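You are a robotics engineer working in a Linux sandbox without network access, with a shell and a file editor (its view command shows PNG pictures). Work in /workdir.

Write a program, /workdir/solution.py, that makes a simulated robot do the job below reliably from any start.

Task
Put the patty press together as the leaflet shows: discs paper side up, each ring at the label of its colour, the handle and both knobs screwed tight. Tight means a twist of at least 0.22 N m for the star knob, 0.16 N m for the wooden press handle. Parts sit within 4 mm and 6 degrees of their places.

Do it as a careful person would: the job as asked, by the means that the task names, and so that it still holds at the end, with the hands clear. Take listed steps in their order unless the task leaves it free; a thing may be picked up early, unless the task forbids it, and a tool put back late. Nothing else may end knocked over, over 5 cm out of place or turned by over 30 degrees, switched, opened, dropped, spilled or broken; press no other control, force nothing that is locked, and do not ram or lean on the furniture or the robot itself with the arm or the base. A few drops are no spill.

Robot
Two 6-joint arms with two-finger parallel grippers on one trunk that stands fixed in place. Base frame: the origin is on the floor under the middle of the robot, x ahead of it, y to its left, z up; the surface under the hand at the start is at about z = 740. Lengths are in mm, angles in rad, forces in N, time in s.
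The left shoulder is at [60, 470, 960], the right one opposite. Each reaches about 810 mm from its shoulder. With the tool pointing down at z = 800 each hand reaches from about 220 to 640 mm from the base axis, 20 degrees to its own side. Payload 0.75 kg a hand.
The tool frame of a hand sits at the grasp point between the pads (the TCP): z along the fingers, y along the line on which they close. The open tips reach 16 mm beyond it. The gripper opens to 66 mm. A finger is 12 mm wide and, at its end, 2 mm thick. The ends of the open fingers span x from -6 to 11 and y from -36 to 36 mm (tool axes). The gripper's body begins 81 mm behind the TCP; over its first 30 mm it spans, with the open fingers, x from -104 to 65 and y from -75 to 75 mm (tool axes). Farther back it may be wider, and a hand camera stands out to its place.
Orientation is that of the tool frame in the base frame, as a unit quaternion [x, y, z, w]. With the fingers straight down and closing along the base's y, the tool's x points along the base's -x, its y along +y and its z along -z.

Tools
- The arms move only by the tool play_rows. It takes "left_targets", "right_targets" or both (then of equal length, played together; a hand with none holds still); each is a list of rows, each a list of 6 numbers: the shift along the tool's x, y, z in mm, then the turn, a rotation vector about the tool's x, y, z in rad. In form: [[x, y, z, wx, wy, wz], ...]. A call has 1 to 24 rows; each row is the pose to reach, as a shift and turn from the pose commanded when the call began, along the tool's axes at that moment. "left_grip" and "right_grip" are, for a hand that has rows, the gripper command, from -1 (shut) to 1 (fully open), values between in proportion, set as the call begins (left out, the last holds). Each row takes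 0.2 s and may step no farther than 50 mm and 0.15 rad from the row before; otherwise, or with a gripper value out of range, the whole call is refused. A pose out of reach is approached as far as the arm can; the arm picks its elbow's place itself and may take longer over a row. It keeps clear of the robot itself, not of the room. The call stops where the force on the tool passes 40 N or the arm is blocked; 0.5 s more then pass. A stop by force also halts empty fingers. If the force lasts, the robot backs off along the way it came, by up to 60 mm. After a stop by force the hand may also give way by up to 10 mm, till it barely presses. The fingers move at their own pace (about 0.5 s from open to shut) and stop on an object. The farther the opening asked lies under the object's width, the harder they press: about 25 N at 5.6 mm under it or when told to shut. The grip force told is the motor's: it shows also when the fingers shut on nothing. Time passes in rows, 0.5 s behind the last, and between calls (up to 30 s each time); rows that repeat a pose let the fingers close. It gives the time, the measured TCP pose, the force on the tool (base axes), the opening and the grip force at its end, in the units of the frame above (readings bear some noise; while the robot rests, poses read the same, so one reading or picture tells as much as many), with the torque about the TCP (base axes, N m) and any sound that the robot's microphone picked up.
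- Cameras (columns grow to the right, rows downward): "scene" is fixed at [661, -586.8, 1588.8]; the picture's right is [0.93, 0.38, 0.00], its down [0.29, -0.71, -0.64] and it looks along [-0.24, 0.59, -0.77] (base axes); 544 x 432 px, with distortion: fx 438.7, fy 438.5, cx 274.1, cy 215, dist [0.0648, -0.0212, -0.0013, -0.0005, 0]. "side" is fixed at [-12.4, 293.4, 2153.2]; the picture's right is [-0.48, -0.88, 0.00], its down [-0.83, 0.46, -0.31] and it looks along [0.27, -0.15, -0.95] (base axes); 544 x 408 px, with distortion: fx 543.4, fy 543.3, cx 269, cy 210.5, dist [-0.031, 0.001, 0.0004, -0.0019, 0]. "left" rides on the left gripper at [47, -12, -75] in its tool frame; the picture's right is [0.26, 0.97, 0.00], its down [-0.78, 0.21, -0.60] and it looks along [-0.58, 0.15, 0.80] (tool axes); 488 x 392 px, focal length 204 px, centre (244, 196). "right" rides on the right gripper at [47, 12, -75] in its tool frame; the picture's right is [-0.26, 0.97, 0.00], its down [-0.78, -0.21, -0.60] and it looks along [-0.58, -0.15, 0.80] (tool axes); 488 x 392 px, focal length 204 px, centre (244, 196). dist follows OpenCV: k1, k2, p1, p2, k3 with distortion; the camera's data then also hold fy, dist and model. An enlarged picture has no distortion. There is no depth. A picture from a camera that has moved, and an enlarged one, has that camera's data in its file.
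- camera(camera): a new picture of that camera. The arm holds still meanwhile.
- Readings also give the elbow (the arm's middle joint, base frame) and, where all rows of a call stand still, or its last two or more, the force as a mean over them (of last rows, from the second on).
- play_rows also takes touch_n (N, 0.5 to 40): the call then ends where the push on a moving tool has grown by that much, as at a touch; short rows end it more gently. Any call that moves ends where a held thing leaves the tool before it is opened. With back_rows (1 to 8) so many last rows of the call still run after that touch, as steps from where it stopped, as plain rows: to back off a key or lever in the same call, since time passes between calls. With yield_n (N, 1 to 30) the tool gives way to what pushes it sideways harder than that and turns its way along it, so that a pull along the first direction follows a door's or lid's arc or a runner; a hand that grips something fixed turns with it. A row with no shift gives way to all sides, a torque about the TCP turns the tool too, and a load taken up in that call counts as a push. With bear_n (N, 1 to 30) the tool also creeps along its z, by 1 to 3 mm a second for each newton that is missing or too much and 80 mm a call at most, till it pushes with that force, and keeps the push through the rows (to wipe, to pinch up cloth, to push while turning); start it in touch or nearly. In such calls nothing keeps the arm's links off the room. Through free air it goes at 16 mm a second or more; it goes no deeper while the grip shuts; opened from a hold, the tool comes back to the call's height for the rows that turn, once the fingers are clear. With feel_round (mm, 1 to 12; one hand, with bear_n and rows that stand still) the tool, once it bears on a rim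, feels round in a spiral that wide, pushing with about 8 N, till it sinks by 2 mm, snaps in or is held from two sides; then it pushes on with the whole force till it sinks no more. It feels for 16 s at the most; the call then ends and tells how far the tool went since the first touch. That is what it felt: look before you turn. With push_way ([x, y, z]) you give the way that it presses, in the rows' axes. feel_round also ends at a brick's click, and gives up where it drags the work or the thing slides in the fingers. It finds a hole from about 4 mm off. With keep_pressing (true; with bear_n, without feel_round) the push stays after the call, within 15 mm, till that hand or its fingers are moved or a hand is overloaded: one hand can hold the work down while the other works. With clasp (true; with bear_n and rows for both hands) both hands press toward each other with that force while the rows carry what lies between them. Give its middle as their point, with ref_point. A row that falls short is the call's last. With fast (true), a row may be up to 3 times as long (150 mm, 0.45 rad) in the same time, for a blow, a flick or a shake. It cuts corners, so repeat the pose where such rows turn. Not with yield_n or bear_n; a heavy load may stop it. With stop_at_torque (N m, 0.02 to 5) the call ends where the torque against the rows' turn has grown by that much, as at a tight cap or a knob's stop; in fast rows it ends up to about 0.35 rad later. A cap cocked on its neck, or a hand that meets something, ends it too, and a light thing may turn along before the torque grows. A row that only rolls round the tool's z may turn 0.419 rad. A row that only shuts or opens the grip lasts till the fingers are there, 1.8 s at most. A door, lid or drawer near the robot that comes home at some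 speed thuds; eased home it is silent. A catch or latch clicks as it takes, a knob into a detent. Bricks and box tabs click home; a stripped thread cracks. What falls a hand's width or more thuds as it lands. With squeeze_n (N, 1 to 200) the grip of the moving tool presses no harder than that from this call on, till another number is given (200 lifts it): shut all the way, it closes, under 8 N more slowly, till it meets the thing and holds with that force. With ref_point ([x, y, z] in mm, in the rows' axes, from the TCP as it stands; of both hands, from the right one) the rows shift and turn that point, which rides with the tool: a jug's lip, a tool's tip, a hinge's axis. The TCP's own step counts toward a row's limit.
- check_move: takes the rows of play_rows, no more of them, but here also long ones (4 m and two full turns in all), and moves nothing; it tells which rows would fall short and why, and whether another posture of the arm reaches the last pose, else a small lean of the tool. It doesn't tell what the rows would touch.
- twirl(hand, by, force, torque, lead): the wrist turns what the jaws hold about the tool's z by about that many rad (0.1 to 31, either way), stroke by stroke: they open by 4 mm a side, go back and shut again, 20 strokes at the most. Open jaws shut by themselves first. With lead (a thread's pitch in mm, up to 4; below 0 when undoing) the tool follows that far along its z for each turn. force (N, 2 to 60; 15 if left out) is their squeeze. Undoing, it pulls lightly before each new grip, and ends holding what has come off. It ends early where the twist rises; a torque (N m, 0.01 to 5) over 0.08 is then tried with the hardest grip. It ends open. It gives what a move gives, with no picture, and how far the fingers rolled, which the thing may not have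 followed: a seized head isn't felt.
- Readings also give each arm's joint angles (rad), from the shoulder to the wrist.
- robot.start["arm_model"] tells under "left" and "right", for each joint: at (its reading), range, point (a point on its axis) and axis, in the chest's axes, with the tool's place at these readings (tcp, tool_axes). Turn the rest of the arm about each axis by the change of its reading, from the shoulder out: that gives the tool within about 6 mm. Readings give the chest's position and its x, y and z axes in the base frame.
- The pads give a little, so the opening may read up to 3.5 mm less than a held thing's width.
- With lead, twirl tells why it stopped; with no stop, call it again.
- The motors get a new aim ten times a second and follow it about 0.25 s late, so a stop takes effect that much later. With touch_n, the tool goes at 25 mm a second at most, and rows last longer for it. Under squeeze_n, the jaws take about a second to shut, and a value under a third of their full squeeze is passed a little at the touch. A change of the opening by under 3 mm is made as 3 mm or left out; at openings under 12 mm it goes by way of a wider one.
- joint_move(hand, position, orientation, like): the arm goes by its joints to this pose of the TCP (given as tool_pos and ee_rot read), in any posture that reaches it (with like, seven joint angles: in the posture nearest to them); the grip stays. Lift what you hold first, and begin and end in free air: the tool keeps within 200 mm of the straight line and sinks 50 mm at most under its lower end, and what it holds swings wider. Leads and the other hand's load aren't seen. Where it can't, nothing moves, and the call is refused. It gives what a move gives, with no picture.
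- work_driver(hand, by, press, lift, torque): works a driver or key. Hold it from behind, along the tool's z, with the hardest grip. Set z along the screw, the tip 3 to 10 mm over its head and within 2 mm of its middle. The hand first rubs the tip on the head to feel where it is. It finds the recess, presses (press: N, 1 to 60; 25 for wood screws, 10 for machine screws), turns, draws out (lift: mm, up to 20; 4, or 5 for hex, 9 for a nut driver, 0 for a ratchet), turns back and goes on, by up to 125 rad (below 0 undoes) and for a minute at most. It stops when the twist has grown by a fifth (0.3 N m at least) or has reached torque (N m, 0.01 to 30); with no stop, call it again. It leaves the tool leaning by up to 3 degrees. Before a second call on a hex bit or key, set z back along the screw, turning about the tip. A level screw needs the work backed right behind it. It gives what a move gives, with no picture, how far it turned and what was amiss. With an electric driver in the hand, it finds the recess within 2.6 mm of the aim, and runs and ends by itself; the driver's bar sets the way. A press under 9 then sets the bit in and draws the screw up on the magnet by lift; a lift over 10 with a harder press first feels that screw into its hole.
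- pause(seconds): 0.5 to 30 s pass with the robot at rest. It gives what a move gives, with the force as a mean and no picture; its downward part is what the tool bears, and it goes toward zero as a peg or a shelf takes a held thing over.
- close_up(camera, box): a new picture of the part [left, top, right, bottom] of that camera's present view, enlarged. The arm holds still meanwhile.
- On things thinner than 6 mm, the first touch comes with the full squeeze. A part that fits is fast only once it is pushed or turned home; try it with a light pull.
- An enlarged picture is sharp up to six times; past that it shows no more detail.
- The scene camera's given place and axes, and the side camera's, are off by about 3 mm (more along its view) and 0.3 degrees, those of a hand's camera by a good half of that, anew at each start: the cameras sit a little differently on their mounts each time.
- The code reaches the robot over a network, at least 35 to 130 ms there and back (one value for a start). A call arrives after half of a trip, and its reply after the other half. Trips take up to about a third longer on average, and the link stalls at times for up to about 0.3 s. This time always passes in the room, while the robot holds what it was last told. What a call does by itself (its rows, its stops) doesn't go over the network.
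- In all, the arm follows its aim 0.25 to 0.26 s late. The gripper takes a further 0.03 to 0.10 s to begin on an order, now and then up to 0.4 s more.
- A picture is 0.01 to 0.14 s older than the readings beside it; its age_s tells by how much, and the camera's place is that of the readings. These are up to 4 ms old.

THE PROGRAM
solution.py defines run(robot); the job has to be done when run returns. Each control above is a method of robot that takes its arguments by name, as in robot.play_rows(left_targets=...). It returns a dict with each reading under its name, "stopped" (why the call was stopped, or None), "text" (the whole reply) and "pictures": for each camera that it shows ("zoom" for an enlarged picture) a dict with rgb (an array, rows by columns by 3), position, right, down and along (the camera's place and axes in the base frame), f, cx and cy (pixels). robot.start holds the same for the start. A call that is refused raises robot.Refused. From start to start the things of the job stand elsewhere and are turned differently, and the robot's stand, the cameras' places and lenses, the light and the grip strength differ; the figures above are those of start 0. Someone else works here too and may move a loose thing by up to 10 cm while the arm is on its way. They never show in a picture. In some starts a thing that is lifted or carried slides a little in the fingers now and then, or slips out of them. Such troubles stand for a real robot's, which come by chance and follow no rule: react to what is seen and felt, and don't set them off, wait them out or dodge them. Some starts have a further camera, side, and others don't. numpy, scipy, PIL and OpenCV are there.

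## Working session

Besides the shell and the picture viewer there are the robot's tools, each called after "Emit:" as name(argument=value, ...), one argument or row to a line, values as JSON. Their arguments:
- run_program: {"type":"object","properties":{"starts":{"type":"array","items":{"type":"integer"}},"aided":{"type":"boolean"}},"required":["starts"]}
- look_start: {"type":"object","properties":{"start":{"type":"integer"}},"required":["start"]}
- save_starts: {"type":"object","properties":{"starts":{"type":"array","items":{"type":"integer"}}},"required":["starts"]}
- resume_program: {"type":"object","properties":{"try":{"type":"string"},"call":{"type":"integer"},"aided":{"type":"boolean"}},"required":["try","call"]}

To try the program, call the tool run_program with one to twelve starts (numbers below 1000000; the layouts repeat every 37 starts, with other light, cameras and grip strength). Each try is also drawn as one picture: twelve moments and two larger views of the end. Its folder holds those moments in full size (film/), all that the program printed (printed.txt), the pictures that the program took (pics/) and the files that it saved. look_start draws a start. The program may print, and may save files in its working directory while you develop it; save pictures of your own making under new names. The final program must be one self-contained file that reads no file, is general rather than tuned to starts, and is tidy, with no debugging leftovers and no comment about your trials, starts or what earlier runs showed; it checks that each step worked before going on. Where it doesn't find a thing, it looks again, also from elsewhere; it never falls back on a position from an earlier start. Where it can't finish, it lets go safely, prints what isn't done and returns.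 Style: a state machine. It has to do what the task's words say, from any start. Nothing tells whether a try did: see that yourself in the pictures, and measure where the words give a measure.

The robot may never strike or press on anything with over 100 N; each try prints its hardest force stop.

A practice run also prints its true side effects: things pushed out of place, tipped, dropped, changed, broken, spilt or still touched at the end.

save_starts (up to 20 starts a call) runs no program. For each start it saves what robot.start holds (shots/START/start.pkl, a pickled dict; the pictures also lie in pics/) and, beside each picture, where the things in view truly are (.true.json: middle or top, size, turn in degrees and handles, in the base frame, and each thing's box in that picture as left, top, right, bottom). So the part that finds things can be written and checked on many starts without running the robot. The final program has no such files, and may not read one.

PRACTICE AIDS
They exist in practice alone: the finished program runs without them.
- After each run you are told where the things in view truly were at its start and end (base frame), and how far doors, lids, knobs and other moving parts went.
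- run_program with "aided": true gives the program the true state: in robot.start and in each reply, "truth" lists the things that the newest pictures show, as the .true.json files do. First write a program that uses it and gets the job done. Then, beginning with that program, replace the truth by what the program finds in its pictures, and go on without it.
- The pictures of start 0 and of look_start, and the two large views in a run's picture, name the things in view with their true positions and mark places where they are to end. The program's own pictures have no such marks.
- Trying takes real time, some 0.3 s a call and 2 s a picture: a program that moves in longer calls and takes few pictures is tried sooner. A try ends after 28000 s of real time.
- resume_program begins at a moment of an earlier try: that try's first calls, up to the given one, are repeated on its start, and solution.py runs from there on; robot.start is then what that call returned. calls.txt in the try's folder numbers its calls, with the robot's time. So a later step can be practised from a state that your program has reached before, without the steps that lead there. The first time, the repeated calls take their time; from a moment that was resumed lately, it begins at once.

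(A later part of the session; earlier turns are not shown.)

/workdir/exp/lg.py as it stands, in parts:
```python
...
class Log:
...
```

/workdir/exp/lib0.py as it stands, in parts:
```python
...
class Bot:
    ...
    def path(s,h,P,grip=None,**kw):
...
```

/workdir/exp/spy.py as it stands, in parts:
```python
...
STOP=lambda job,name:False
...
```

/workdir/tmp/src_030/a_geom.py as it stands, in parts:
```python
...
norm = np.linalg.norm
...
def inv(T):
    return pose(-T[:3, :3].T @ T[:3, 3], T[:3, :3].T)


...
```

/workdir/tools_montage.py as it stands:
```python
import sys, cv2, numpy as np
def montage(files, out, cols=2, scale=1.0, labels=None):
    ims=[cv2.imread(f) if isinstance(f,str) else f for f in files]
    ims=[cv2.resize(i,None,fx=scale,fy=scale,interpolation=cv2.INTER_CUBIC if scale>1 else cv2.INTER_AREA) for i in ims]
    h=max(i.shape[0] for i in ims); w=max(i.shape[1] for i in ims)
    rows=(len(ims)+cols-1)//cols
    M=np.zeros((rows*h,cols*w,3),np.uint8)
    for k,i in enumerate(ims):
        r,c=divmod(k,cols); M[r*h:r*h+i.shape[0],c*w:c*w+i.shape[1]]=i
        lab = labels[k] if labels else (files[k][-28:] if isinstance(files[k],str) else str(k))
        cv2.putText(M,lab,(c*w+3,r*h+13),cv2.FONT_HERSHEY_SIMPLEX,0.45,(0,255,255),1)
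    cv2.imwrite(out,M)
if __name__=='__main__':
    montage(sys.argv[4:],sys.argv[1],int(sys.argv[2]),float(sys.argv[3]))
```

```bash
cd /workdir && B=6 N=40 ./brief 030_start0 030_start8 030_start14 030_start15 030_start17 | cut -c1-170
```

```text
== runs/030_start0
380-   fit143 locate bar sup 0.35 n 67 [20.9  5.3  0.8  0.1 -0.1  1. ]
381:   TROUBLE the bar isn't seen where it should be
--
432-   fit161 track_base base sup 0.00 n 0 [0. 0. 0. 0. 0. 0.]
433-      base err [-0.9 -2.9  0. ] tilt 0 | held 
434-   fit162 see_held handle sup 0.96 n 77 [ 0.  -0.2 -0.   0.  -0.  -0. ]
435-      held [29.  -0.6 27.9] w 34.3 
436-   fit163 track_base base sup 0.92 n 16 [-0.6  0.6 -0.1  0.1  0.1  0.1]
437-      base err [-0.9 -2.9  0. ] tilt 0 | held 
438:   TROUBLE the base is hidden from the camera
--
823-   fit277 track_base base sup 1.00 n 83 [-0.1 -0.4 -0.2 -0.   0.  -0. ]
824-      base err [-0.8 -3.5  0. ] tilt 0 
825-   fit278 locate knob sup 0.76 n 140 [-0.1 -0.1 -0.1 -0.   0.   0. ]
826-      at [473.5 128.1 842.1] [-137.4    0.    88.1] err [ 0.5 -2.9  0.1] tilt 0
827-      circle 3 calls 60 [-137.5   -0.7  106.3] Mz 0.02 w 51.3
828-      lower 2 calls [ 1.4 -0.7  2.6 -0.2 -0.3 -0.3] [-137.8   -1.3  101.6] 1.6 
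829:   STOP 1765 stopped in row 15 (left hand): the torque grew by the amount asked; the commanded pose is now the measured one
830-   fit279 track_base base sup 1.00 n 57 [-0.2 -0.1 -0.8  0.   0.  -0.1]
831-      base err [-0.9 -3.6  0. ] tilt 0 
832-   fit280 locate knob sup 0.79 n 146 [-0.   0.1  0.3  0.  -0.1  0.7]
833-      at [473.4 128.2 842.2] [-137.6    0.    88.2] err [ 0.4 -2.8  0.2] tilt 0
834-      circle 3 calls 0 [-137.9    0.2  105.5] Mz -0.04 w 50.8
835-      lower 2 calls [ 1.  -1.7  1.3 -0.4 -0.5  0.2] [-138.8   -0.8  102.9] 2.0 
836:   STOP 1777 stopped in row 4 (left hand): the torque grew by the amount asked; the commanded pose is now the measured one
--
956-   fit314 track_base base sup 1.00 n 199 [ 0.5  0.2  0.1  0.1 -0.  -0.1]
957-      base err [-0.9 -3.3  0. ] tilt 0 
958-   fit315 locate knob sup 0.77 n 142 [ 0.1  0.4 -0.3  0.1  0.1 -0. ]
959-      at [ 497.4 -145.   842.2] [137.    0.1  88.2] err [  24.4 -276.     0.2] tilt 0
960-      circle 3 calls 59 [138.2  -0.8 105.1] Mz -0.02 w 51.3
961-      lower 2 calls [-0.   0.6  1.2  0.1 -0.4  0.1] [137.6  -0.  103. ] 0.6 
962:   STOP 2029 stopped in row 20 (right hand): the torque grew by the amount asked; the commanded pose is now the measured one
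963-   fit316 track_base base sup 1.00 n 151 [ 0.2  0.3 -0.   0.  -0.  -0.1]
964-      base err [-0.8 -3.2  0. ] tilt 0 
965-   fit317 locate knob sup 0.79 n 145 [ 0.   0.2  0.   0.1  0.  -0.2]
966-      at [ 497.5 -144.8  842.1] [136.9   0.2  88.1] err [  24.5 -275.8    0.1] tilt 0
967-      circle 3 calls 59 [138.8  -0.6 105. ] Mz -0.03 w 51.3
968-      lower 2 calls [ 0.5  1.9  1.2  0.6 -0.3  0.1] [138.8  -0.7 102.9] 1.9 
969:   STOP 2041 stopped in row 3 (right hand): the torque grew by the amount asked; the commanded pose is now the measured one
[2052] finish knob on the  t=2443 cpu=113 real=3898
== runs/030_start8
623-      lower 2 calls [-0.2  0.5  1.2  0.2  0.  -0. ] [-0.7  0.5 90.3] 0.6 
624:   STOP 1324 stopped in row 4 (right hand): the torque grew by the amount asked; the commanded pose is now the measured one
--
792-   fit280 track_base base sup 0.90 n 248 [ 0.2 -0.   0.2  0.  -0.1  0. ]
793-      base err [-5.4  2.3  0. ] tilt 0 
794-   fit281 locate knob sup 0.78 n 143 [-0.1 -0.  -0.1  0.1  0.   0.2]
795-      at [ 418.9 -227.8  842. ] [-136.5   -0.2   88. ] err [-5.1  2.2  0. ] tilt 0
796-      circle 3 calls 60 [-139.1    0.8  106.6] Mz -0.07 w 51.1
797-      lower 4 calls [ 0.1 -0.   1.2 -0.1  0.3 -0.2] [-137.     0.1  102.8] 0.1 0.1 
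798:   STOP 1683 stopped in row 13 (right hand): the torque grew by the amount asked; the commanded pose is now the measured one
799-   fit282 track_base base sup 0.96 n 204 [ 0.2  0.2 -0.2 -0.  -0.  -0. ]
800-      base err [-5.3  2.3  0. ] tilt 0 
801-   fit283 locate knob sup 0.77 n 141 [-0.2  0.1  0.4 -0.  -0.2  0.2]
802-      at [ 418.6 -227.7  842.3] [-136.7    0.    88.3] err [-5.4  2.3  0.3] tilt 0
803-      circle 3 calls 0 [-137.6    0.6  107.3] Mz 0.00 w 51.1
804-      lower 3 calls [-0.2  0.   1.6  0.2  0.4  0.2] [-137.    -0.2  102.7] 1.1 0.2 
805:   STOP 1696 stopped in row 3 (right hand): the torque grew by the amount asked; the commanded pose is now the measured one
--
833-      base err [-5.4  2.5  0. ] tilt 0 | held err [-23.9 284.2  60.3] tilt 0
834-   fit293 see_held knob sup 0.65 n 77 [-0.  -0.2  0.  -0.1  0.  -0. ]
835-   slid? sup 0.66 n 79 [-0.1 -0.   0.1  0.  -0.  -0.1]
836-      held [ 9.   0.1 18.9] w 32.0 err [109.1 259.6  60.5] tilt 0
837-   fit294 track_base base sup 1.00 n 9 [ 0.6  1.2  0.6  0.2 -0.1 -0.1]
838-      base err [-5.4  2.5  0. ] tilt 0 | held err [109.1 259.6  60.5] tilt 0
839:   TROUBLE the base is hidden from the camera
--
1013-   fit343 track_base base sup 1.00 n 85 [ 0.7  0.9  0.1  0.1 -0.1  0.1]
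1014-      base err [-5.4  2.   0. ] tilt 0 
1015-   fit344 locate knob sup 0.67 n 112 [ 0.3 -0.3 -0.7 -0.   0.3  1. ]
1016-      at [467.   40.5 842. ] [136.3  -0.4  88. ] err [ 43.  270.5   0. ] tilt 0
1017-      circle 3 calls 61 [140.5   0.6 108.3] Mz 0.00 w 51.1
1018-      lower 4 calls [-0.1  1.3 -0.2  0.1 -0.   0.7] [135.8  -0.3 104.2] 1.1 1.3 
1019:   STOP 2116 stopped in row 7 (left hand): the torque grew by the amount asked; the commanded pose is now the measured one
1020-   fit345 track_base base sup 1.00 n 8 [-0.  -0.1  0.1 -0.   0.  -0. ]
1021-      base err [-5.2  2.   0. ] tilt 0 
1022-   fit346 locate knob sup 0.62 n 104 [ 0.5  0.9  0.  -0.  -0.1  0.4]
1023-      at [467.1  40.8 842. ] [136.4  -0.4  88. ] err [ 43.2 270.8  -0. ] tilt 0
1024-      circle 3 calls 0 [139.   -0.3 106.7] Mz -0.08 w 51.1
1025-      lower 3 calls [-0.6  0.   0.4  0.5 -0.1  0. ] [137.1  -0.6 103.6] 0.6 0.6 
1026:   STOP 2130 stopped in row 3 (left hand): the torque grew by the amount asked; the commanded pose is now the measured one
[2143] finish knob on the  t=2577 cpu=158 real=3856
== runs/030_start14
504-   fit179 track_base base sup 0.46 n 42 [ -4.5 -10.2  -1.4  -1.2   0.4  -0.8]
505-      base err [1.8 0.1 0. ] tilt 0 | held 
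506-   fit180 see_held handle sup 0.93 n 75 [ 0.   0.2 -0.   0.   0.  -0. ]
507-      held [25.5 -0.2 32.9] w 34.0 
508-   fit181 track_base base sup 0.97 n 17 [-0.3 -0.2 -0.2 -0.   0.  -0. ]
509-      base err [1.8 0.1 0. ] tilt 0 | held 
510:   TROUBLE the base is hidden from the camera
--
668-   fit227 track_base base sup 1.00 n 87 [ 0.2  0.3 -0.4 -0.   0.   0.1]
669-      base err [ 3.3 -0.6  0. ] tilt 0 
670-   fit228 locate handle sup 0.94 n 73 [-1.2  1.4  0.3 -0.  -0.1 -0.1]
671-      at [536.7 -11.9 811.9] [-0.3 -0.1 57.9] 
672-      circle 3 calls 64 [ 0.8 -1.4 95.8] Mz -0.27 w 53.6
673-      lower 2 calls [ 1.2 -0.1  0.4 -0.3 -0.3  0.7] [-0.  -1.3 91.5] 1.2 
674:   STOP 1466 stopped in row 16 (left hand): the torque grew by the amount asked; the commanded pose is now the measured one
--
1058-   fit340 track_base base sup 0.95 n 255 [-0.4 -0.3  0.2 -0.1  0.1 -0. ]
1059-      base err [ 3.3 -0.2  0. ] tilt 0 
1060-   fit341 locate knob sup 0.69 n 120 [-0.   0.   0.1 -0.1 -0.   0.1]
1061-      at [536.5 125.4 842.3] [-136.5   -0.    88.3] err [161.5 334.3 102.3] tilt 0
1062-      circle 3 calls 60 [-138.4    0.   106.8] Mz 0.01 w 51.1
1063-      lower 3 calls [-0.3 -0.2  0.4  0.   0.4  0.3] [-137.2    0.3  104. ] 1.1 0.4 
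1064:   STOP 2293 stopped in row 4 (left hand): the torque grew by the amount asked; the commanded pose is now the measured one
--
1233-   fit389 track_base base sup 0.00 n 0 [0. 0. 0. 0. 0. 0.]
1234-      base err [ 2.6 -1.   0. ] tilt 0 
1235-   fit390 locate knob sup 0.60 n 100 [ 0.  -0.1  0.2 -0.1 -0.1 -0.3]
1236-      at [ 535.4 -149.1  842.1] [137.   -0.   88.1] err [ 1.4 -1.   0.1] tilt 0
1237-      circle 3 calls 59 [137.7  -1.  107.2] Mz -0.05 w 51.1
1238-      lower 3 calls [-1.1 -0.1  1.6 -0.1  0.5  0.3] [136.9   1.1 102.5] 0.7 1.1 
1239:   STOP 2644 stopped in row 17 (right hand): the torque grew by the amount asked; the commanded pose is now the measured one
1240-   fit391 track_base base sup 1.00 n 84 [ 0.  -0.3  0.1 -0.   0.  -0.1]
1241-      base err [ 2.6 -1.1  0. ] tilt 0 
1242-   fit392 locate knob sup 0.66 n 110 [0.  0.1 0.  0.1 0.  0.9]
1243-      at [ 535.4 -149.   842. ] [136.9   0.1  88. ] err [ 1.4 -1.  -0. ] tilt 0
1244-      circle 3 calls 60 [137.6  -1.2 106.9] Mz -0.07 w 51.1
1245-      lower 2 calls [ 0.  -0.1 -0.5 -0.1 -0.   0. ] [136.9  -0.  104.5] 0.1 
1246:   STOP 2657 stopped in row 3 (right hand): the torque grew by the amount asked; the commanded pose is now the measured one
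[2670] finish knob on the  t=2928 cpu=140 real=4578
== runs/030_start15
690-      circle 3 calls 64 [-0.4 -0.4 94.5] Mz -0.01 w 54.5
691-      lower 2 calls [ 0.3 -0.1  0.9  0.1 -0.  -0.2] [-0.6  0.3 90.6] 0.3 
692:   STOP 1488 stopped in row 14 (right hand): the torque grew by the amount asked; the commanded pose is now the measured one
693-   fit238 track_base base sup 0.91 n 125 [ 0.2 -0.1 -0.2  0.  -0.   0. ]
694-      base err [0.2 4.2 0. ] tilt 0 
695-   fit239 locate handle sup 0.83 n 36 [-0.8 -0.2  0.2  0.1 -0.2  0.3]
696-      at [ 486.4 -213.8  811. ] [-1.2  0.  57. ] 
697-      circle 3 calls 33 [-1.1 -1.4 94.5] Mz 0.00 w 54.3
698-      lower 2 calls [ 1.8 -0.2 -0.   0.1 -0.3  0. ] [-1.  -1.1 91.5] 1.9 
699:   STOP 1500 stopped in row 5 (right hand): the torque grew by the amount asked; the commanded pose is now the measured one
--
927-   fit305 track_base base sup 1.00 n 182 [-0.5 -1.1 -0.1 -0.2  0.1 -0.1]
928-      base err [0.4 5.  0. ] tilt 0 
929-   fit306 locate knob sup 0.65 n 120 [ 0.1 -0.  -0.   0.1 -0.   0.2]
930-      at [452.5 -81.5 842.1] [-137.    -0.    88.1] err [-0.5  4.4  0.1] tilt 0
931-      circle 3 calls 60 [-135.9   -1.5  107.3] Mz 0.03 w 51.0
932-      lower 2 calls [ 0.8  1.7 -0.2  0.2 -0.2  0.2] [-135.6   -1.2  104.3] 1.9 
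933:   STOP 1962 stopped in row 17 (right hand): the torque grew by the amount asked; the commanded pose is now the measured one
934-   fit307 track_base base sup 1.00 n 99 [-0.7 -0.9 -0.3 -0.1  0.1 -0.1]
935-      base err [0.4 4.8 0. ] tilt 0 
936-   fit308 locate knob sup 0.62 n 114 [-0.1 -0.   0.2  0.1 -0.   0.3]
937-      at [452.4 -81.6 842. ] [-137.1    0.    88. ] err [-0.6  4.4  0. ] tilt 0
938-      circle 3 calls 60 [-138.    -2.3  106.6] Mz -0.02 w 51.0
939-      lower 2 calls [ 0.1 -0.6  0.3  0.   0.  -0. ] [-137.6    0.1  103.7] 0.6 
940:   STOP 1975 stopped in row 3 (right hand): the torque grew by the amount asked; the commanded pose is now the measured one
--
1051-   fit340 track_base base sup 1.00 n 144 [ 0.2  0.4  0.1  0.1  0.  -0.2]
1052-      base err [0.  4.5 0. ] tilt 0 
1053-   fit341 locate knob sup 0.77 n 141 [-0.  -0.1  0.   0.   0.1  0.1]
1054-      at [ 522.1 -346.9  842.1] [137.1   0.3  88.1] err [  69.1 -260.9    0.1] tilt 0
1055-      circle 3 calls 60 [137.5  -1.1 107.1] Mz -0.03 w 51.0
1056-      lower 2 calls [-0.3  0.7  0.1  0.3 -0.1 -0.2] [137.8   0.1 104.1] 0.8 
1057:   STOP 2214 stopped in row 11 (right hand): the torque grew by the amount asked; the commanded pose is now the measured one
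1058-   fit342 track_base base sup 0.95 n 141 [-0.   0.2  0.3  0.1  0.  -0. ]
1059-      base err [0.1 4.3 0. ] tilt 0 
1060-   fit343 locate knob sup 0.73 n 135 [-0.1  0.1 -0.2 -0.1  0.1  0.1]
1061-      at [ 522.  -346.8  841.8] [136.8   0.1  87.8] err [  69.1 -260.8   -0.2] tilt 0
1062-      circle 3 calls 0 [137.4   0.2 106.4] Mz 0.03 w 51.0
1063-      lower 2 calls [ 0.2  0.6  0.5  0.5 -0.5 -0.1] [137.6  -0.3 103.5] 0.7 
1064:   STOP 2226 stopped in row 3 (right hand): the torque grew by the amount asked; the commanded pose is now the measured one
[2237] finish knob on the  t=2679 cpu=145 real=4012
== runs/030_start17
293-      come_down_to 4 calls [ 0.7 -0.2  0.7 -0.2 -0.2  0. ]
294-   fit114 locate follower sup 0.92 n 174 [ 0.1  1.3  3.  -0.8  0.  -0.4]
295-      at [565.  306.  740.3] [-326.8   -4.   -13.7] err [  8.1 -11.8   0.3] tilt 0
296-      lower 7 calls [-0.5 -0.2  0.3 -0.6  0.3  0.1] [-327.    -3.6   11.7] 0.6 0.7 1.5 1.5 1.0 0.5 
297-   fit115 see_held follower sup 0.41 n 50 [ 0.   0.3  0.2 -0.6  0.4 -0.5]
298-   slid? sup 0.62 n 71 [-4.6 -0.7  7.  -0.1  3.9  0.3]
299:   TROUBLE the follower isn't made out in the fingers
--
1014-   fit324 track_base base sup 0.97 n 146 [-0.8 -0.2 -0.1 -0.   0.2 -0. ]
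1015-      base err [ 3.6 -8.5  0. ] tilt 0 
1016-   fit325 locate knob sup 0.72 n 119 [ 0.1 -0.  -0.  -0.   0.   0.9]
1017-      at [537.6 117.9 842.4] [-136.9   -0.5   88.4] err [ 5.6 -9.1  0.4] tilt 0
1018-      circle 3 calls 60 [-136.1   -1.6  108.4] Mz 0.02 w 51.2
1019-      lower 3 calls [-0.3 -0.1 -0.6 -0.1  0.2  0.4] [-137.2    0.2  104.9] 1.1 0.3 
1020:   STOP 2162 stopped in row 3 (left hand): the torque grew by the amount asked; the commanded pose is now the measured one
--
1151-   fit363 track_base base sup 1.00 n 171 [-0.6 -0.2 -0.6 -0.1  0.1  0.1]
1152-      base err [ 3.5 -8.2  0. ] tilt 0 
1153-   fit364 locate knob sup 0.80 n 148 [ 0.1  0.  -0.1 -0.   0.  -0.1]
1154-      at [ 488.5 -151.4  841.6] [136.8   0.4  87.6] err [ -43.5 -278.4   -0.4] tilt 0
1155-      circle 3 calls 59 [137.5   0.3 106.9] Mz -0.03 w 51.2
1156-      lower 3 calls [-0.1  1.   1.5  0.3 -0.1  0. ] [137.9   0.3 102.5] 0.9 1.0 
1157:   STOP 2444 stopped in row 14 (right hand): the torque grew by the amount asked; the commanded pose is now the measured one
1158-   fit365 track_base base sup 1.00 n 87 [ 0.1 -0.4 -0.3 -0.   0.  -0.1]
1159-      base err [ 3.6 -8.3  0. ] tilt 0 
1160-   fit366 locate knob sup 0.80 n 147 [-0.2  0.1  0.1 -0.   0.1  0.1]
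1161-      at [ 488.3 -151.3  841.6] [136.7   0.4  87.6] err [ -43.7 -278.3   -0.4] tilt 0
1162-      circle 3 calls 60 [140.   -0.4 103.8] Mz -0.01 w 51.2
1163-      lower 0 calls [ 0.9  2.9  0.2  0.6 -0.4  0.1] [140.   -0.4 103.8]  
1164:   STOP 2454 stopped in row 3 (right hand): the torque grew by the amount asked; the commanded pose is now the measured one
[2465] finish knob on the  t=2724 cpu=123 real=4322
```

```bash
cd /workdir && cat > brief <<'E'
#!/bin/bash
# brief RUN... : troubles and last lines
cd /workdir; for r in "$@"; do for d in runs/${r}*; do echo "== $d"; grep -v "torque grew" $d/notes.txt | grep -B${B:-3} -A${A:-0} "TROUBLE\|Traceback\|STOP\|SOUND" | cut -c1-150 | tail -${N:-24}; tail -1 $d/notes.txt; done; done
E
B=7 A=3 N=45 ./brief 030_start0 030_start8; ls runs | grep 030
```

```text
== runs/030_start0
[617] approach sleeve on th t=669 cpu=48 real=779
   fit118 track_base base sup 0.96 n 153 [ 0.2  0.9 -0.3  0.5 -0.1 -0.4]
[622] grasp sleeve on th t=683 cpu=49 real=789
      come_down_to 6 calls [-1.5  0.2 -1.2 -0.   0.3  0.2]
   fit119 locate sleeve sup 0.84 n 146 [-0.9  1.8 -1.  -0.1 -0.   0.2]
      at [ 381.2 -115.5  739.9] [  96.9 -111.7  -14.1] err [-1.8 -3.5 -0.1] tilt 0
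      lower 14 calls [-1.9  2.5 -4.4  0.9  0.2 -0.4] [  99.6 -110.    23.4] 0.8 2.7 2.9 1.2 1.2 2.3 3.2 
   TROUBLE the fingers don't get down beside the sleeve
[643] recover sleeve on th t=702 cpu=50 real=801
   fit120 track_base base sup 0.94 n 151 [ 0.6  0.2  0.3  0.3 -0.2 -0.4]
   fit121 confirmed sleeve sup 0.87 n 152 [-1.3  0.5  0.8 -0.3 -0.1  0. ]
--
   plan bar right 23 0.4 0.8 [327.6  -0.1 752. ] None
[789] approach bar t=841 cpu=60 real=976
   fit141 track_base base sup 0.81 n 162 [-0.3 -0.6  0.2 -0.1  0.  -0.2]
[793] grasp bar t=849 cpu=61 real=983
      come_down_to 5 calls [-1.9 -0.9 -2.5 -0.7  0.3  0. ]
   fit142 locate bar sup 0.26 n 52 [ 8.1  0.8  1.2  0.1 -0.1  0.9]
   fit143 locate bar sup 0.35 n 67 [20.9  5.3  0.8  0.1 -0.1  1. ]
   TROUBLE the bar isn't seen where it should be
[800] recover bar t=854 cpu=62 real=988
   fit144 track_base base sup 0.86 n 233 [-0.5  0.2  0.4  0.   0.1 -0.2]
   fit145 confirmed bar sup 0.99 n 319 [ 0.3  0.1 -0.8 -0.1 -0.2 -0.1]
--
      held [28.9 -0.6 27.9] w 34.3 
   fit161 track_base base sup 0.00 n 0 [0. 0. 0. 0. 0. 0.]
      base err [-0.9 -2.9  0. ] tilt 0 | held 
   fit162 see_held handle sup 0.96 n 77 [ 0.  -0.2 -0.   0.  -0.  -0. ]
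      held [29.  -0.6 27.9] w 34.3 
   fit163 track_base base sup 0.92 n 16 [-0.6  0.6 -0.1  0.1  0.1  0.1]
      base err [-0.9 -2.9  0. ] tilt 0 | held 
   TROUBLE the base is hidden from the camera
[912] recover handle t=965 cpu=69 real=1118
[913] carry handle t=966 cpu=69 real=1119
   fit164 see_held handle sup 0.93 n 75 [ 0.  -0.2 -0.1  0.   0.1  0. ]
[2052] finish knob on the  t=2443 cpu=113 real=3898
== runs/030_start8
   plan red ring right 0 0.2 0.6 [366.1 -10.3 753. ] None
[322] approach red ring t=345 cpu=33 real=401
   fit68 track_base base sup 0.91 n 207 [-0.4 -0.1  0.8 -0.  -0.2 -0. ]
[330] grasp red ring t=364 cpu=35 real=417
      come_down_to 4 calls [-0.8 -0.3 -0.6 -0.1  0.1  0.1]
   fit69 locate red ring sup 0.07 n 23 [ 6.   1.7  0.5  0.1 -0.   0.4]
   fit70 locate red ring sup 0.12 n 35 [15.1  4.9  1.3  0.2 -0.1  1.1]
   TROUBLE the red ring isn't seen where it should be
[336] recover red ring t=369 cpu=35 real=421
   fit71 track_base base sup 0.92 n 226 [-0.   0.4  0.4  0.1 -0.1  0. ]
   fit72 confirmed red ring sup 1.00 n 301 [-0.5 -0.8 -0.7 -0.2  0.2 -0. ]
--
[949] approach bar t=1002 cpu=76 real=1134
   fit158 track_base base sup 1.00 n 93 [-0.1 -0.5 -0.4  0.  -0.  -0.1]
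[953] grasp bar t=1007 cpu=77 real=1140
      come_down_to 4 calls [-1.9  0.3 -0.6  0.1  0.4  0. ]
   fit159 locate bar sup 0.78 n 115 [ 0.5  0.   0.2  0.  -0.1  0. ]
      at [308.8 -43.4 740. ] [ 26.9 140.2 -14. ] err [-2.2 30.6  0. ] tilt 0
      lower 4 calls [-0.  -0.  -0.6 -0.   0.3 -0.2] [ 26.9 140.2   4.8] 0.2 0.1 0.1 0.0 
   TROUBLE the fingers haven't got the bar
[964] recover bar t=1018 cpu=78 real=1148
   fit160 track_base base sup 1.00 n 92 [-0.2 -0.6 -0.6 -0.1  0.  -0.1]
   fit161 confirmed bar sup 0.80 n 160 [-0.3 -1.8 -0.9 -0.  -0.2  0. ]
--
   fit292 track_base base sup 1.00 n 13 [-0.4 -1.3 -1.  -0.2  0.1 -0.1]
      base err [-5.4  2.5  0. ] tilt 0 | held err [-23.9 284.2  60.3] tilt 0
   fit293 see_held knob sup 0.65 n 77 [-0.  -0.2  0.  -0.1  0.  -0. ]
   slid? sup 0.66 n 79 [-0.1 -0.   0.1  0.  -0.  -0.1]
      held [ 9.   0.1 18.9] w 32.0 err [109.1 259.6  60.5] tilt 0
   fit294 track_base base sup 1.00 n 9 [ 0.6  1.2  0.6  0.2 -0.1 -0.1]
      base err [-5.4  2.5  0. ] tilt 0 | held err [109.1 259.6  60.5] tilt 0
   TROUBLE the base is hidden from the camera
[1747] recover knob on the  t=2069 cpu=147 real=2830
[1748] carry knob on the  t=2070 cpu=147 real=2831
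   fit295 see_held knob sup 0.69 n 82 [ 0.  -0.3  0.   0.1 -0.  -0.1]
[2143] finish knob on the  t=2577 cpu=158 real=3856
030_start0
030_start1
030_start10
030_start14
030_start15
030_start17
030_start18
030_start19
030_start2
030_start3
030_start7
030_start8
```

```bash
cd /workdir && ./py exp/lg.py 030_start8 158 159 161 68 69 030_start0 141 142 030_start19 57 58 && cat exp/dev.py | head -60; cat py
```

```text
#!/bin/bash
PYTHONPATH=/workdir:/workdir/exp:$PYTHONPATH exec python3 "$@"cat: exp/dev.py: No such file or directory
```

View /workdir/tmp/m.png

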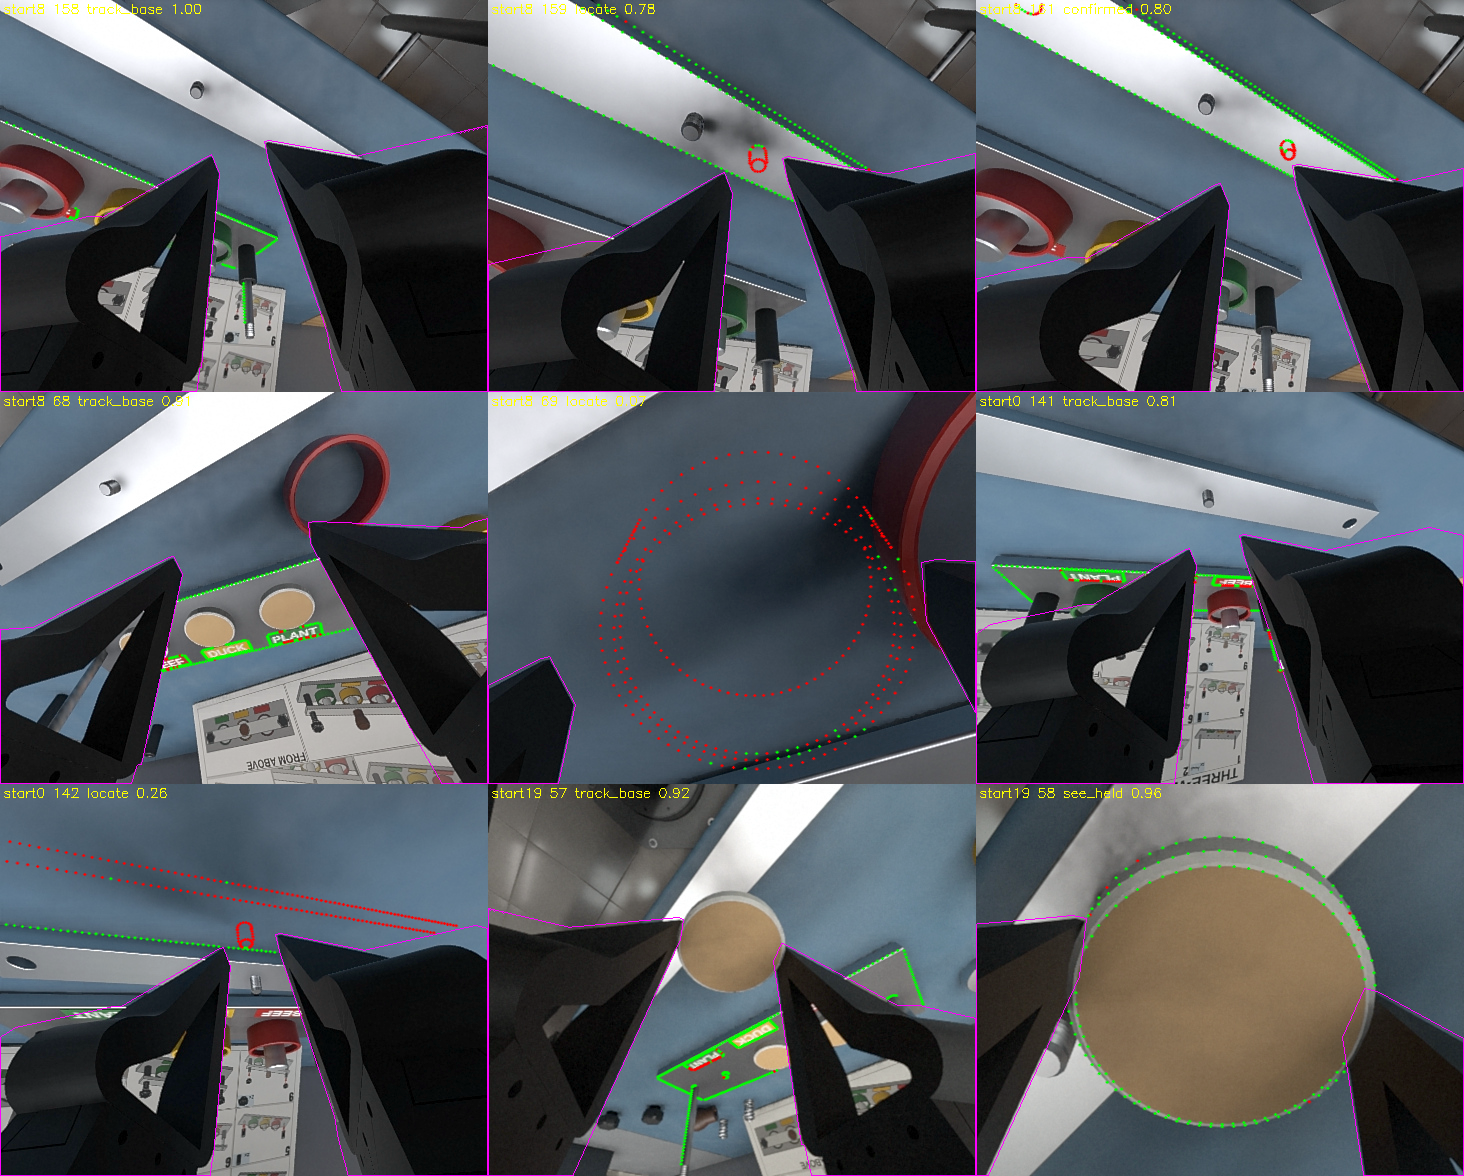

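```bash
cd /workdir && cat dev.py | head -50; grep -h "TROUBLE" runs/02[5-9]*/notes.txt runs/030*/notes.txt | sort | uniq -c | sort -rn; sed -n 297,345p runs/030_start17/notes.txt | cut -c1-150
```

```text
"""development helpers: loads the sources into one namespace"""
import glob, json, pickle, sys, os
for _f in sorted(glob.glob('/workdir/src/[a-y]_*.py')): exec(compile(open(_f).read(),_f,'exec'))
from tools_montage import montage
np.set_printoptions(precision=2, suppress=True, linewidth=200)
def loadpic(f):
    j=json.load(open(f.replace('.png','.json'))); j['rgb']=cv2.imread(f)[:,:,::-1].copy(); return j
def draw(p,items,scale=2,gamma=0.8,crop=None):
    im=(255*(p.rgb/255.)**gamma).astype(np.uint8)[:,:,::-1].copy()
    im=cv2.resize(im,None,fx=scale,fy=scale,interpolation=cv2.INTER_CUBIC)
    cs,_=cv2.findContours(p.covered,cv2.RETR_LIST,cv2.CHAIN_APPROX_SIMPLE)
    cv2.polylines(im,[((c+.5)*scale).astype(np.int32) for c in cs],True,(255,0,255),1)
    allp=[]
    for it in items:
        o=Outline(p,it[0],it[1],it[2] if len(it)>2 else ())
        if not len(o.local): continue
        off,w=o.candidates(2.0); ok=(w*np.exp(-.5*(off/.6)**2)).max(1)>0.08
        for u,g in zip(o.pixels,ok): cv2.circle(im,tuple(((u+.5)*scale*16-8).astype(int)),14,(0,255,0) if g else (0,0,255),-1,cv2.LINE_AA,4)
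        allp.append(o.pixels)
    if crop and allp:
        c=(np.vstack(allp).mean(0)*scale).astype(int); c=np.clip(c,crop//2,np.array(im.shape[1::-1])-crop//2)
        im=im[c[1]-crop//2:c[1]+crop//2,c[0]-crop//2:c[0]+crop//2].copy()
    return im
def tool_of(r,h): return pose(r[h+'_tool_pos'],Rotation.from_quat(r[h+'_ee_rot']).as_matrix())
     36    TROUBLE the spring isn't seen where it should be
     22    TROUBLE the base isn't seen
     17    TROUBLE the base is hidden from the camera
     14    TROUBLE the hand is held up
      9    TROUBLE the knob isn't seen where it should be
      6    TROUBLE the sleeve has shifted in the fingers
      5    TROUBLE the handle doesn't get tight
      4    TROUBLE the fingers don't get down beside the follower
      3    TROUBLE the fingers don't get down beside the sleeve
      3    TROUBLE stopped in row 5 (right hand): the force on the tool passed its limit at 40 N (the readings are from after the stop); the commanded pose is now the measured one
      3    TROUBLE stopped in row 5 (left hand): the force on the tool passed its limit at 40 N (the readings are from after the stop); the commanded pose is now the measured one
      2    TROUBLE the sleeve isn't seen where it should be
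      2    TROUBLE the red ring isn't seen where it should be
      2    TROUBLE the fingers don't get down beside the disc
      2    TROUBLE stopped in row 6 (left hand): the force on the tool passed its limit at 40 N (the readings are from after the stop); the commanded pose is now the measured one
      2    TROUBLE stopped in row 4 (left hand): the force on the tool passed its limit at 40 N (the readings are from after the stop); the commanded pose is now the measured one
      1    TROUBLE the green ring isn't seen where it should be
      1    TROUBLE the follower isn't made out in the fingers
      1    TROUBLE the fingers haven't got the sleeve
      1    TROUBLE the fingers haven't got the bar
      1    TROUBLE the fingers don't get down beside the yellow ring
      1    TROUBLE the disc isn't seen where it should be
      1    TROUBLE the bar isn't seen where it should be
      1    TROUBLE stopped in row 7 (right hand): the force on the tool passed its limit at 46 N (the readings are from after the stop); the commanded pose is now the measured one
      1    TROUBLE stopped in row 6 (left hand): the force on the tool passed its limit at 44 N (the readings are from after the stop); the commanded pose is now the measured one
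      1    TROUBLE stopped in row 24 (left hand): the held thing left the tool; the commanded pose is now the measured one
      1    TROUBLE stopped in row 13 (right hand): the held thing left the tool; the commanded pose is now the measured one
      1    TROUBLE stopped in row 1 (left hand): the held thing left the tool; the commanded pose is now the measured one
      1    TROUBLE stopped in row 1 (left hand): the force on the tool passed its limit at 54 N (the readings are from after the stop); the commanded pose is now the measured one
      1    TROUBLE stopped in row 1 (left hand): the force on the tool passed its limit at 50 N (the readings are from after the stop); the commanded pose is now the measured one
   fit115 see_held follower sup 0.41 n 50 [ 0.   0.3  0.2 -0.6  0.4 -0.5]
   slid? sup 0.62 n 71 [-4.6 -0.7  7.  -0.1  3.9  0.3]
   TROUBLE the follower isn't made out in the fingers
[649] recover follower at  t=677 cpu=52 real=761
[654] carry follower at  t=681 cpu=52 real=766
   fit116 see_held follower sup 0.41 n 48 [-0.6 -0.8  0.5 -0.4  0.7 -0.3]
   slid? sup 0.64 n 74 [-5.  -0.6  7.3 -0.   3.6  0.4]
      held [-19.2  -0.6  34.8] w 23.1 err [  8.3 -11.4   4.3] tilt 1
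   fit117 track_base base sup 0.95 n 18 [-0.1  3.5 -6.   0.6 -0.1 -0.1]
[658] set_down follower at  t=683 cpu=54 real=771
      come_down_to 5 calls [-0.   0.1  0.3  0.  -0.1  0.1]
   fit118 see_held follower sup 0.71 n 83 [-0.6 -0.3  0.5 -0.1 -0.6 -0.1]
   slid? sup 0.93 n 121 [-3.2  0.5  2.7 -0.1 -3.6  0.2]
      held [-22.4  -0.1  37.5] w 23.1 err [  7.4 -11.    0.6] tilt 4
      lower 8 calls [-0.6  0.3 -1.4 -0.   0.1  0.3] [-326.6   -3.4  -13.6] 2.3 2.5 0.9 0.4 0.4 0.4 0.7 
[681] choose follower at  t=704 cpu=55 real=790
   plan follower left 0 -0.0 -0.0 [565.7 305.7 758. ] [298.  14. 740.]
[681] approach follower at  t=704 cpu=56 real=791
   fit119 track_base base sup 0.80 n 16 [-1.5  5.7 -7.3  0.9  0.1 -0.2]
[685] grasp follower at  t=712 cpu=57 real=798
      come_down_to 4 calls [-1.1  1.3 -2.6  0.2  0.1  0.1]
   fit120 locate follower sup 0.94 n 200 [-0.6 -0.2  0.5  0.   0.3 -0. ]
      at [565.9 305.8 740.1] [-326.6   -3.2  -13.9] err [  7.9 -10.2   0.1] tilt 0
      lower 6 calls [ 1.2 -0.7 -0.2  0.  -0.4  0.1] [-327.1   -4.5   12.2] 0.3 0.4 1.6 2.2 2.4 1.4 
   fit121 see_held follower sup 0.93 n 137 [ 0.9  0.2  0.5 -0.2  0.1  0. ]
      held [ 0.5  0.1 34.1] w 23.1 err [  8.1 -10.8  -0.9] tilt 1
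[702] carry follower at  t=726 cpu=57 real=810
   fit122 see_held follower sup 0.93 n 140 [ 0.   0.   0.1  0.   0.1 -0. ]
      held [ 0.5  0.1 34.2] w 23.1 err [ 1.6 -6.2  0.5] tilt 0
   fit123 track_base base sup 0.88 n 163 [-1.3 -1.   0.2  0.1  0.  -0.2]
[706] set_down follower at  t=732 cpu=59 real=819
      come_down_to 5 calls [-1.  -0.1 -0.3 -0.  -0.  -0.1]
   fit124 see_held follower sup 0.95 n 142 [-0.   0.1 -0.  -0.  -0.  -0. ]
      held [ 0.5  0.1 34.2] w 23.1 err [ 3.  -5.9  0.3] tilt 0
      lower 9 calls [-0.4  0.4 -1.2  0.   0.3 -0.1] [   7.8 -215.   -13.8] 0.5 0.9 1.4 1.6 0.8 0.5 0.7 0.4 0.6 
[729] choose follower at  t=752 cpu=59 real=838
   plan follower right -30 0.8 0.9 [298.3  13.5 758. ] None
[729] approach follower at  t=752 cpu=59 real=839
   fit125 track_base base sup 0.96 n 112 [-1.4 -1.6 -0.7 -0.   0.2 -0.5]
[737] grasp follower at  t=770 cpu=61 real=853
      come_down_to 4 calls [ 0.5 -0.7  0.  -0.1 -0.2 -0.3]
   fit126 locate follower sup 0.98 n 167 [-0.1  0.1  0.2 -0.1  0.1  0. ]
      at [297.4  12.6 740. ] [   8.9 -215.7  -14. ] err [ 1.5 -6.3  0. ] tilt 0
      lower 9 calls [ 0.3  0.5 -0.2 -0.2 -0.1 -0. ] [   9.5 -215.9   12.2] 0.8 0.8 1.1 2.6 4.2 0.7 0.6 
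   fit127 see_held follower sup 0.98 n 112 [ 0.7 -0.1  0.2  0.1  0.1  0.1]
      held [-10.4  -0.2  29.8] w 23.1 err [ 1.2 -6.  -0.1] tilt 0
[758] carry follower at  t=788 cpu=61 real=867
   fit128 see_held follower sup 0.95 n 109 [-0. -0.  0. -0. -0. -0.]
      held [-10.4  -0.2  29.8] w 23.1 err [ 0.3 -7.4  0.2] tilt 0
```

```bash
cd /workdir && cat > exp/t70.py <<'E'
from lg import *
import glob,os
# how things truly moved without being touched, and when the model of the bar was off
for run in sorted(glob.glob('runs/030_*')):
    L=Log(os.path.basename(run)); out=[]
    for n in sorted(L.d['snaps']):
        name,d=pickle.loads(L.d['snaps'][n])
        tr=[p for p in L.pics if p['n']<=n and p['truth']]
        for kn,T,merit,home in d['things']:
            if kn=='bar':
                ts=[t for p in tr for t in p['truth'] if 'bar' in t['name'].split()]
                if ts:
                    e=(inv(T)@np.r_[ts[-1]['centre'],1])[:2]
                    row=(tuple(np.round(T[:2,3]).astype(int)),tuple(np.round(ts[-1]['centre'][:2]).astype(int)))
                    if not out or norm(np.array(out[-1][1:3])-row)>5: out.append((n,*row,np.round(e)))
    print(run,[(n,tuple(map(int,a)),tuple(map(int,b)),e.tolist()) for n,a,b,e in out])
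E
./py exp/t70.py
```

```text
runs/030_start0 [(104, (328, 0), (329, 2), [2.0, -1.0]), (800, (328, -1), (382, 22), [22.0, -54.0]), (811, (382, 19), (382, 22), [3.0, -0.0])]
runs/030_start1 [(105, (282, -47), (290, -50), [-3.0, -8.0])]
runs/030_start10 [(103, (392, -58), (396, -54), [4.0, -4.0])]
runs/030_start14 [(105, (368, -6), (368, -8), [-2.0, 0.0]), (503, (360, 89), (368, -8), [-97.0, 3.0]), (621, (372, -6), (368, -8), [-1.0, 4.0])]
runs/030_start15 [(104, (324, -53), (327, -56), [-3.0, -3.0])]
runs/030_start17 [(103, (378, -62), (381, -55), [7.0, -4.0]), (820, (386, -120), (381, -55), [65.0, -1.0]), (850, (381, -62), (381, -55), [7.0, -1.0])]
runs/030_start18 [(104, (393, -4), (390, 0), [4.0, 3.0])]
runs/030_start19 [(103, (345, -46), (340, -50), [-4.0, 5.0]), (108, (345, -46), (284, -34), [12.0, 60.0]), (422, (289, -32), (284, -34), [-2.0, 5.0])]
runs/030_start2 [(105, (327, 3), (331, 2), [-1.0, -4.0])]
runs/030_start3 [(104, (436, 50), (440, 50), [-0.0, -4.0])]
runs/030_start7 [(104, (301, 32), (300, 32), [0.0, 1.0])]
runs/030_start8 [(104, (306, -72), (311, -74), [-1.0, -5.0]), (949, (309, -43), (311, -74), [-30.0, -5.0]), (1048, (305, -74), (311, -74), [0.0, -6.0])]
```

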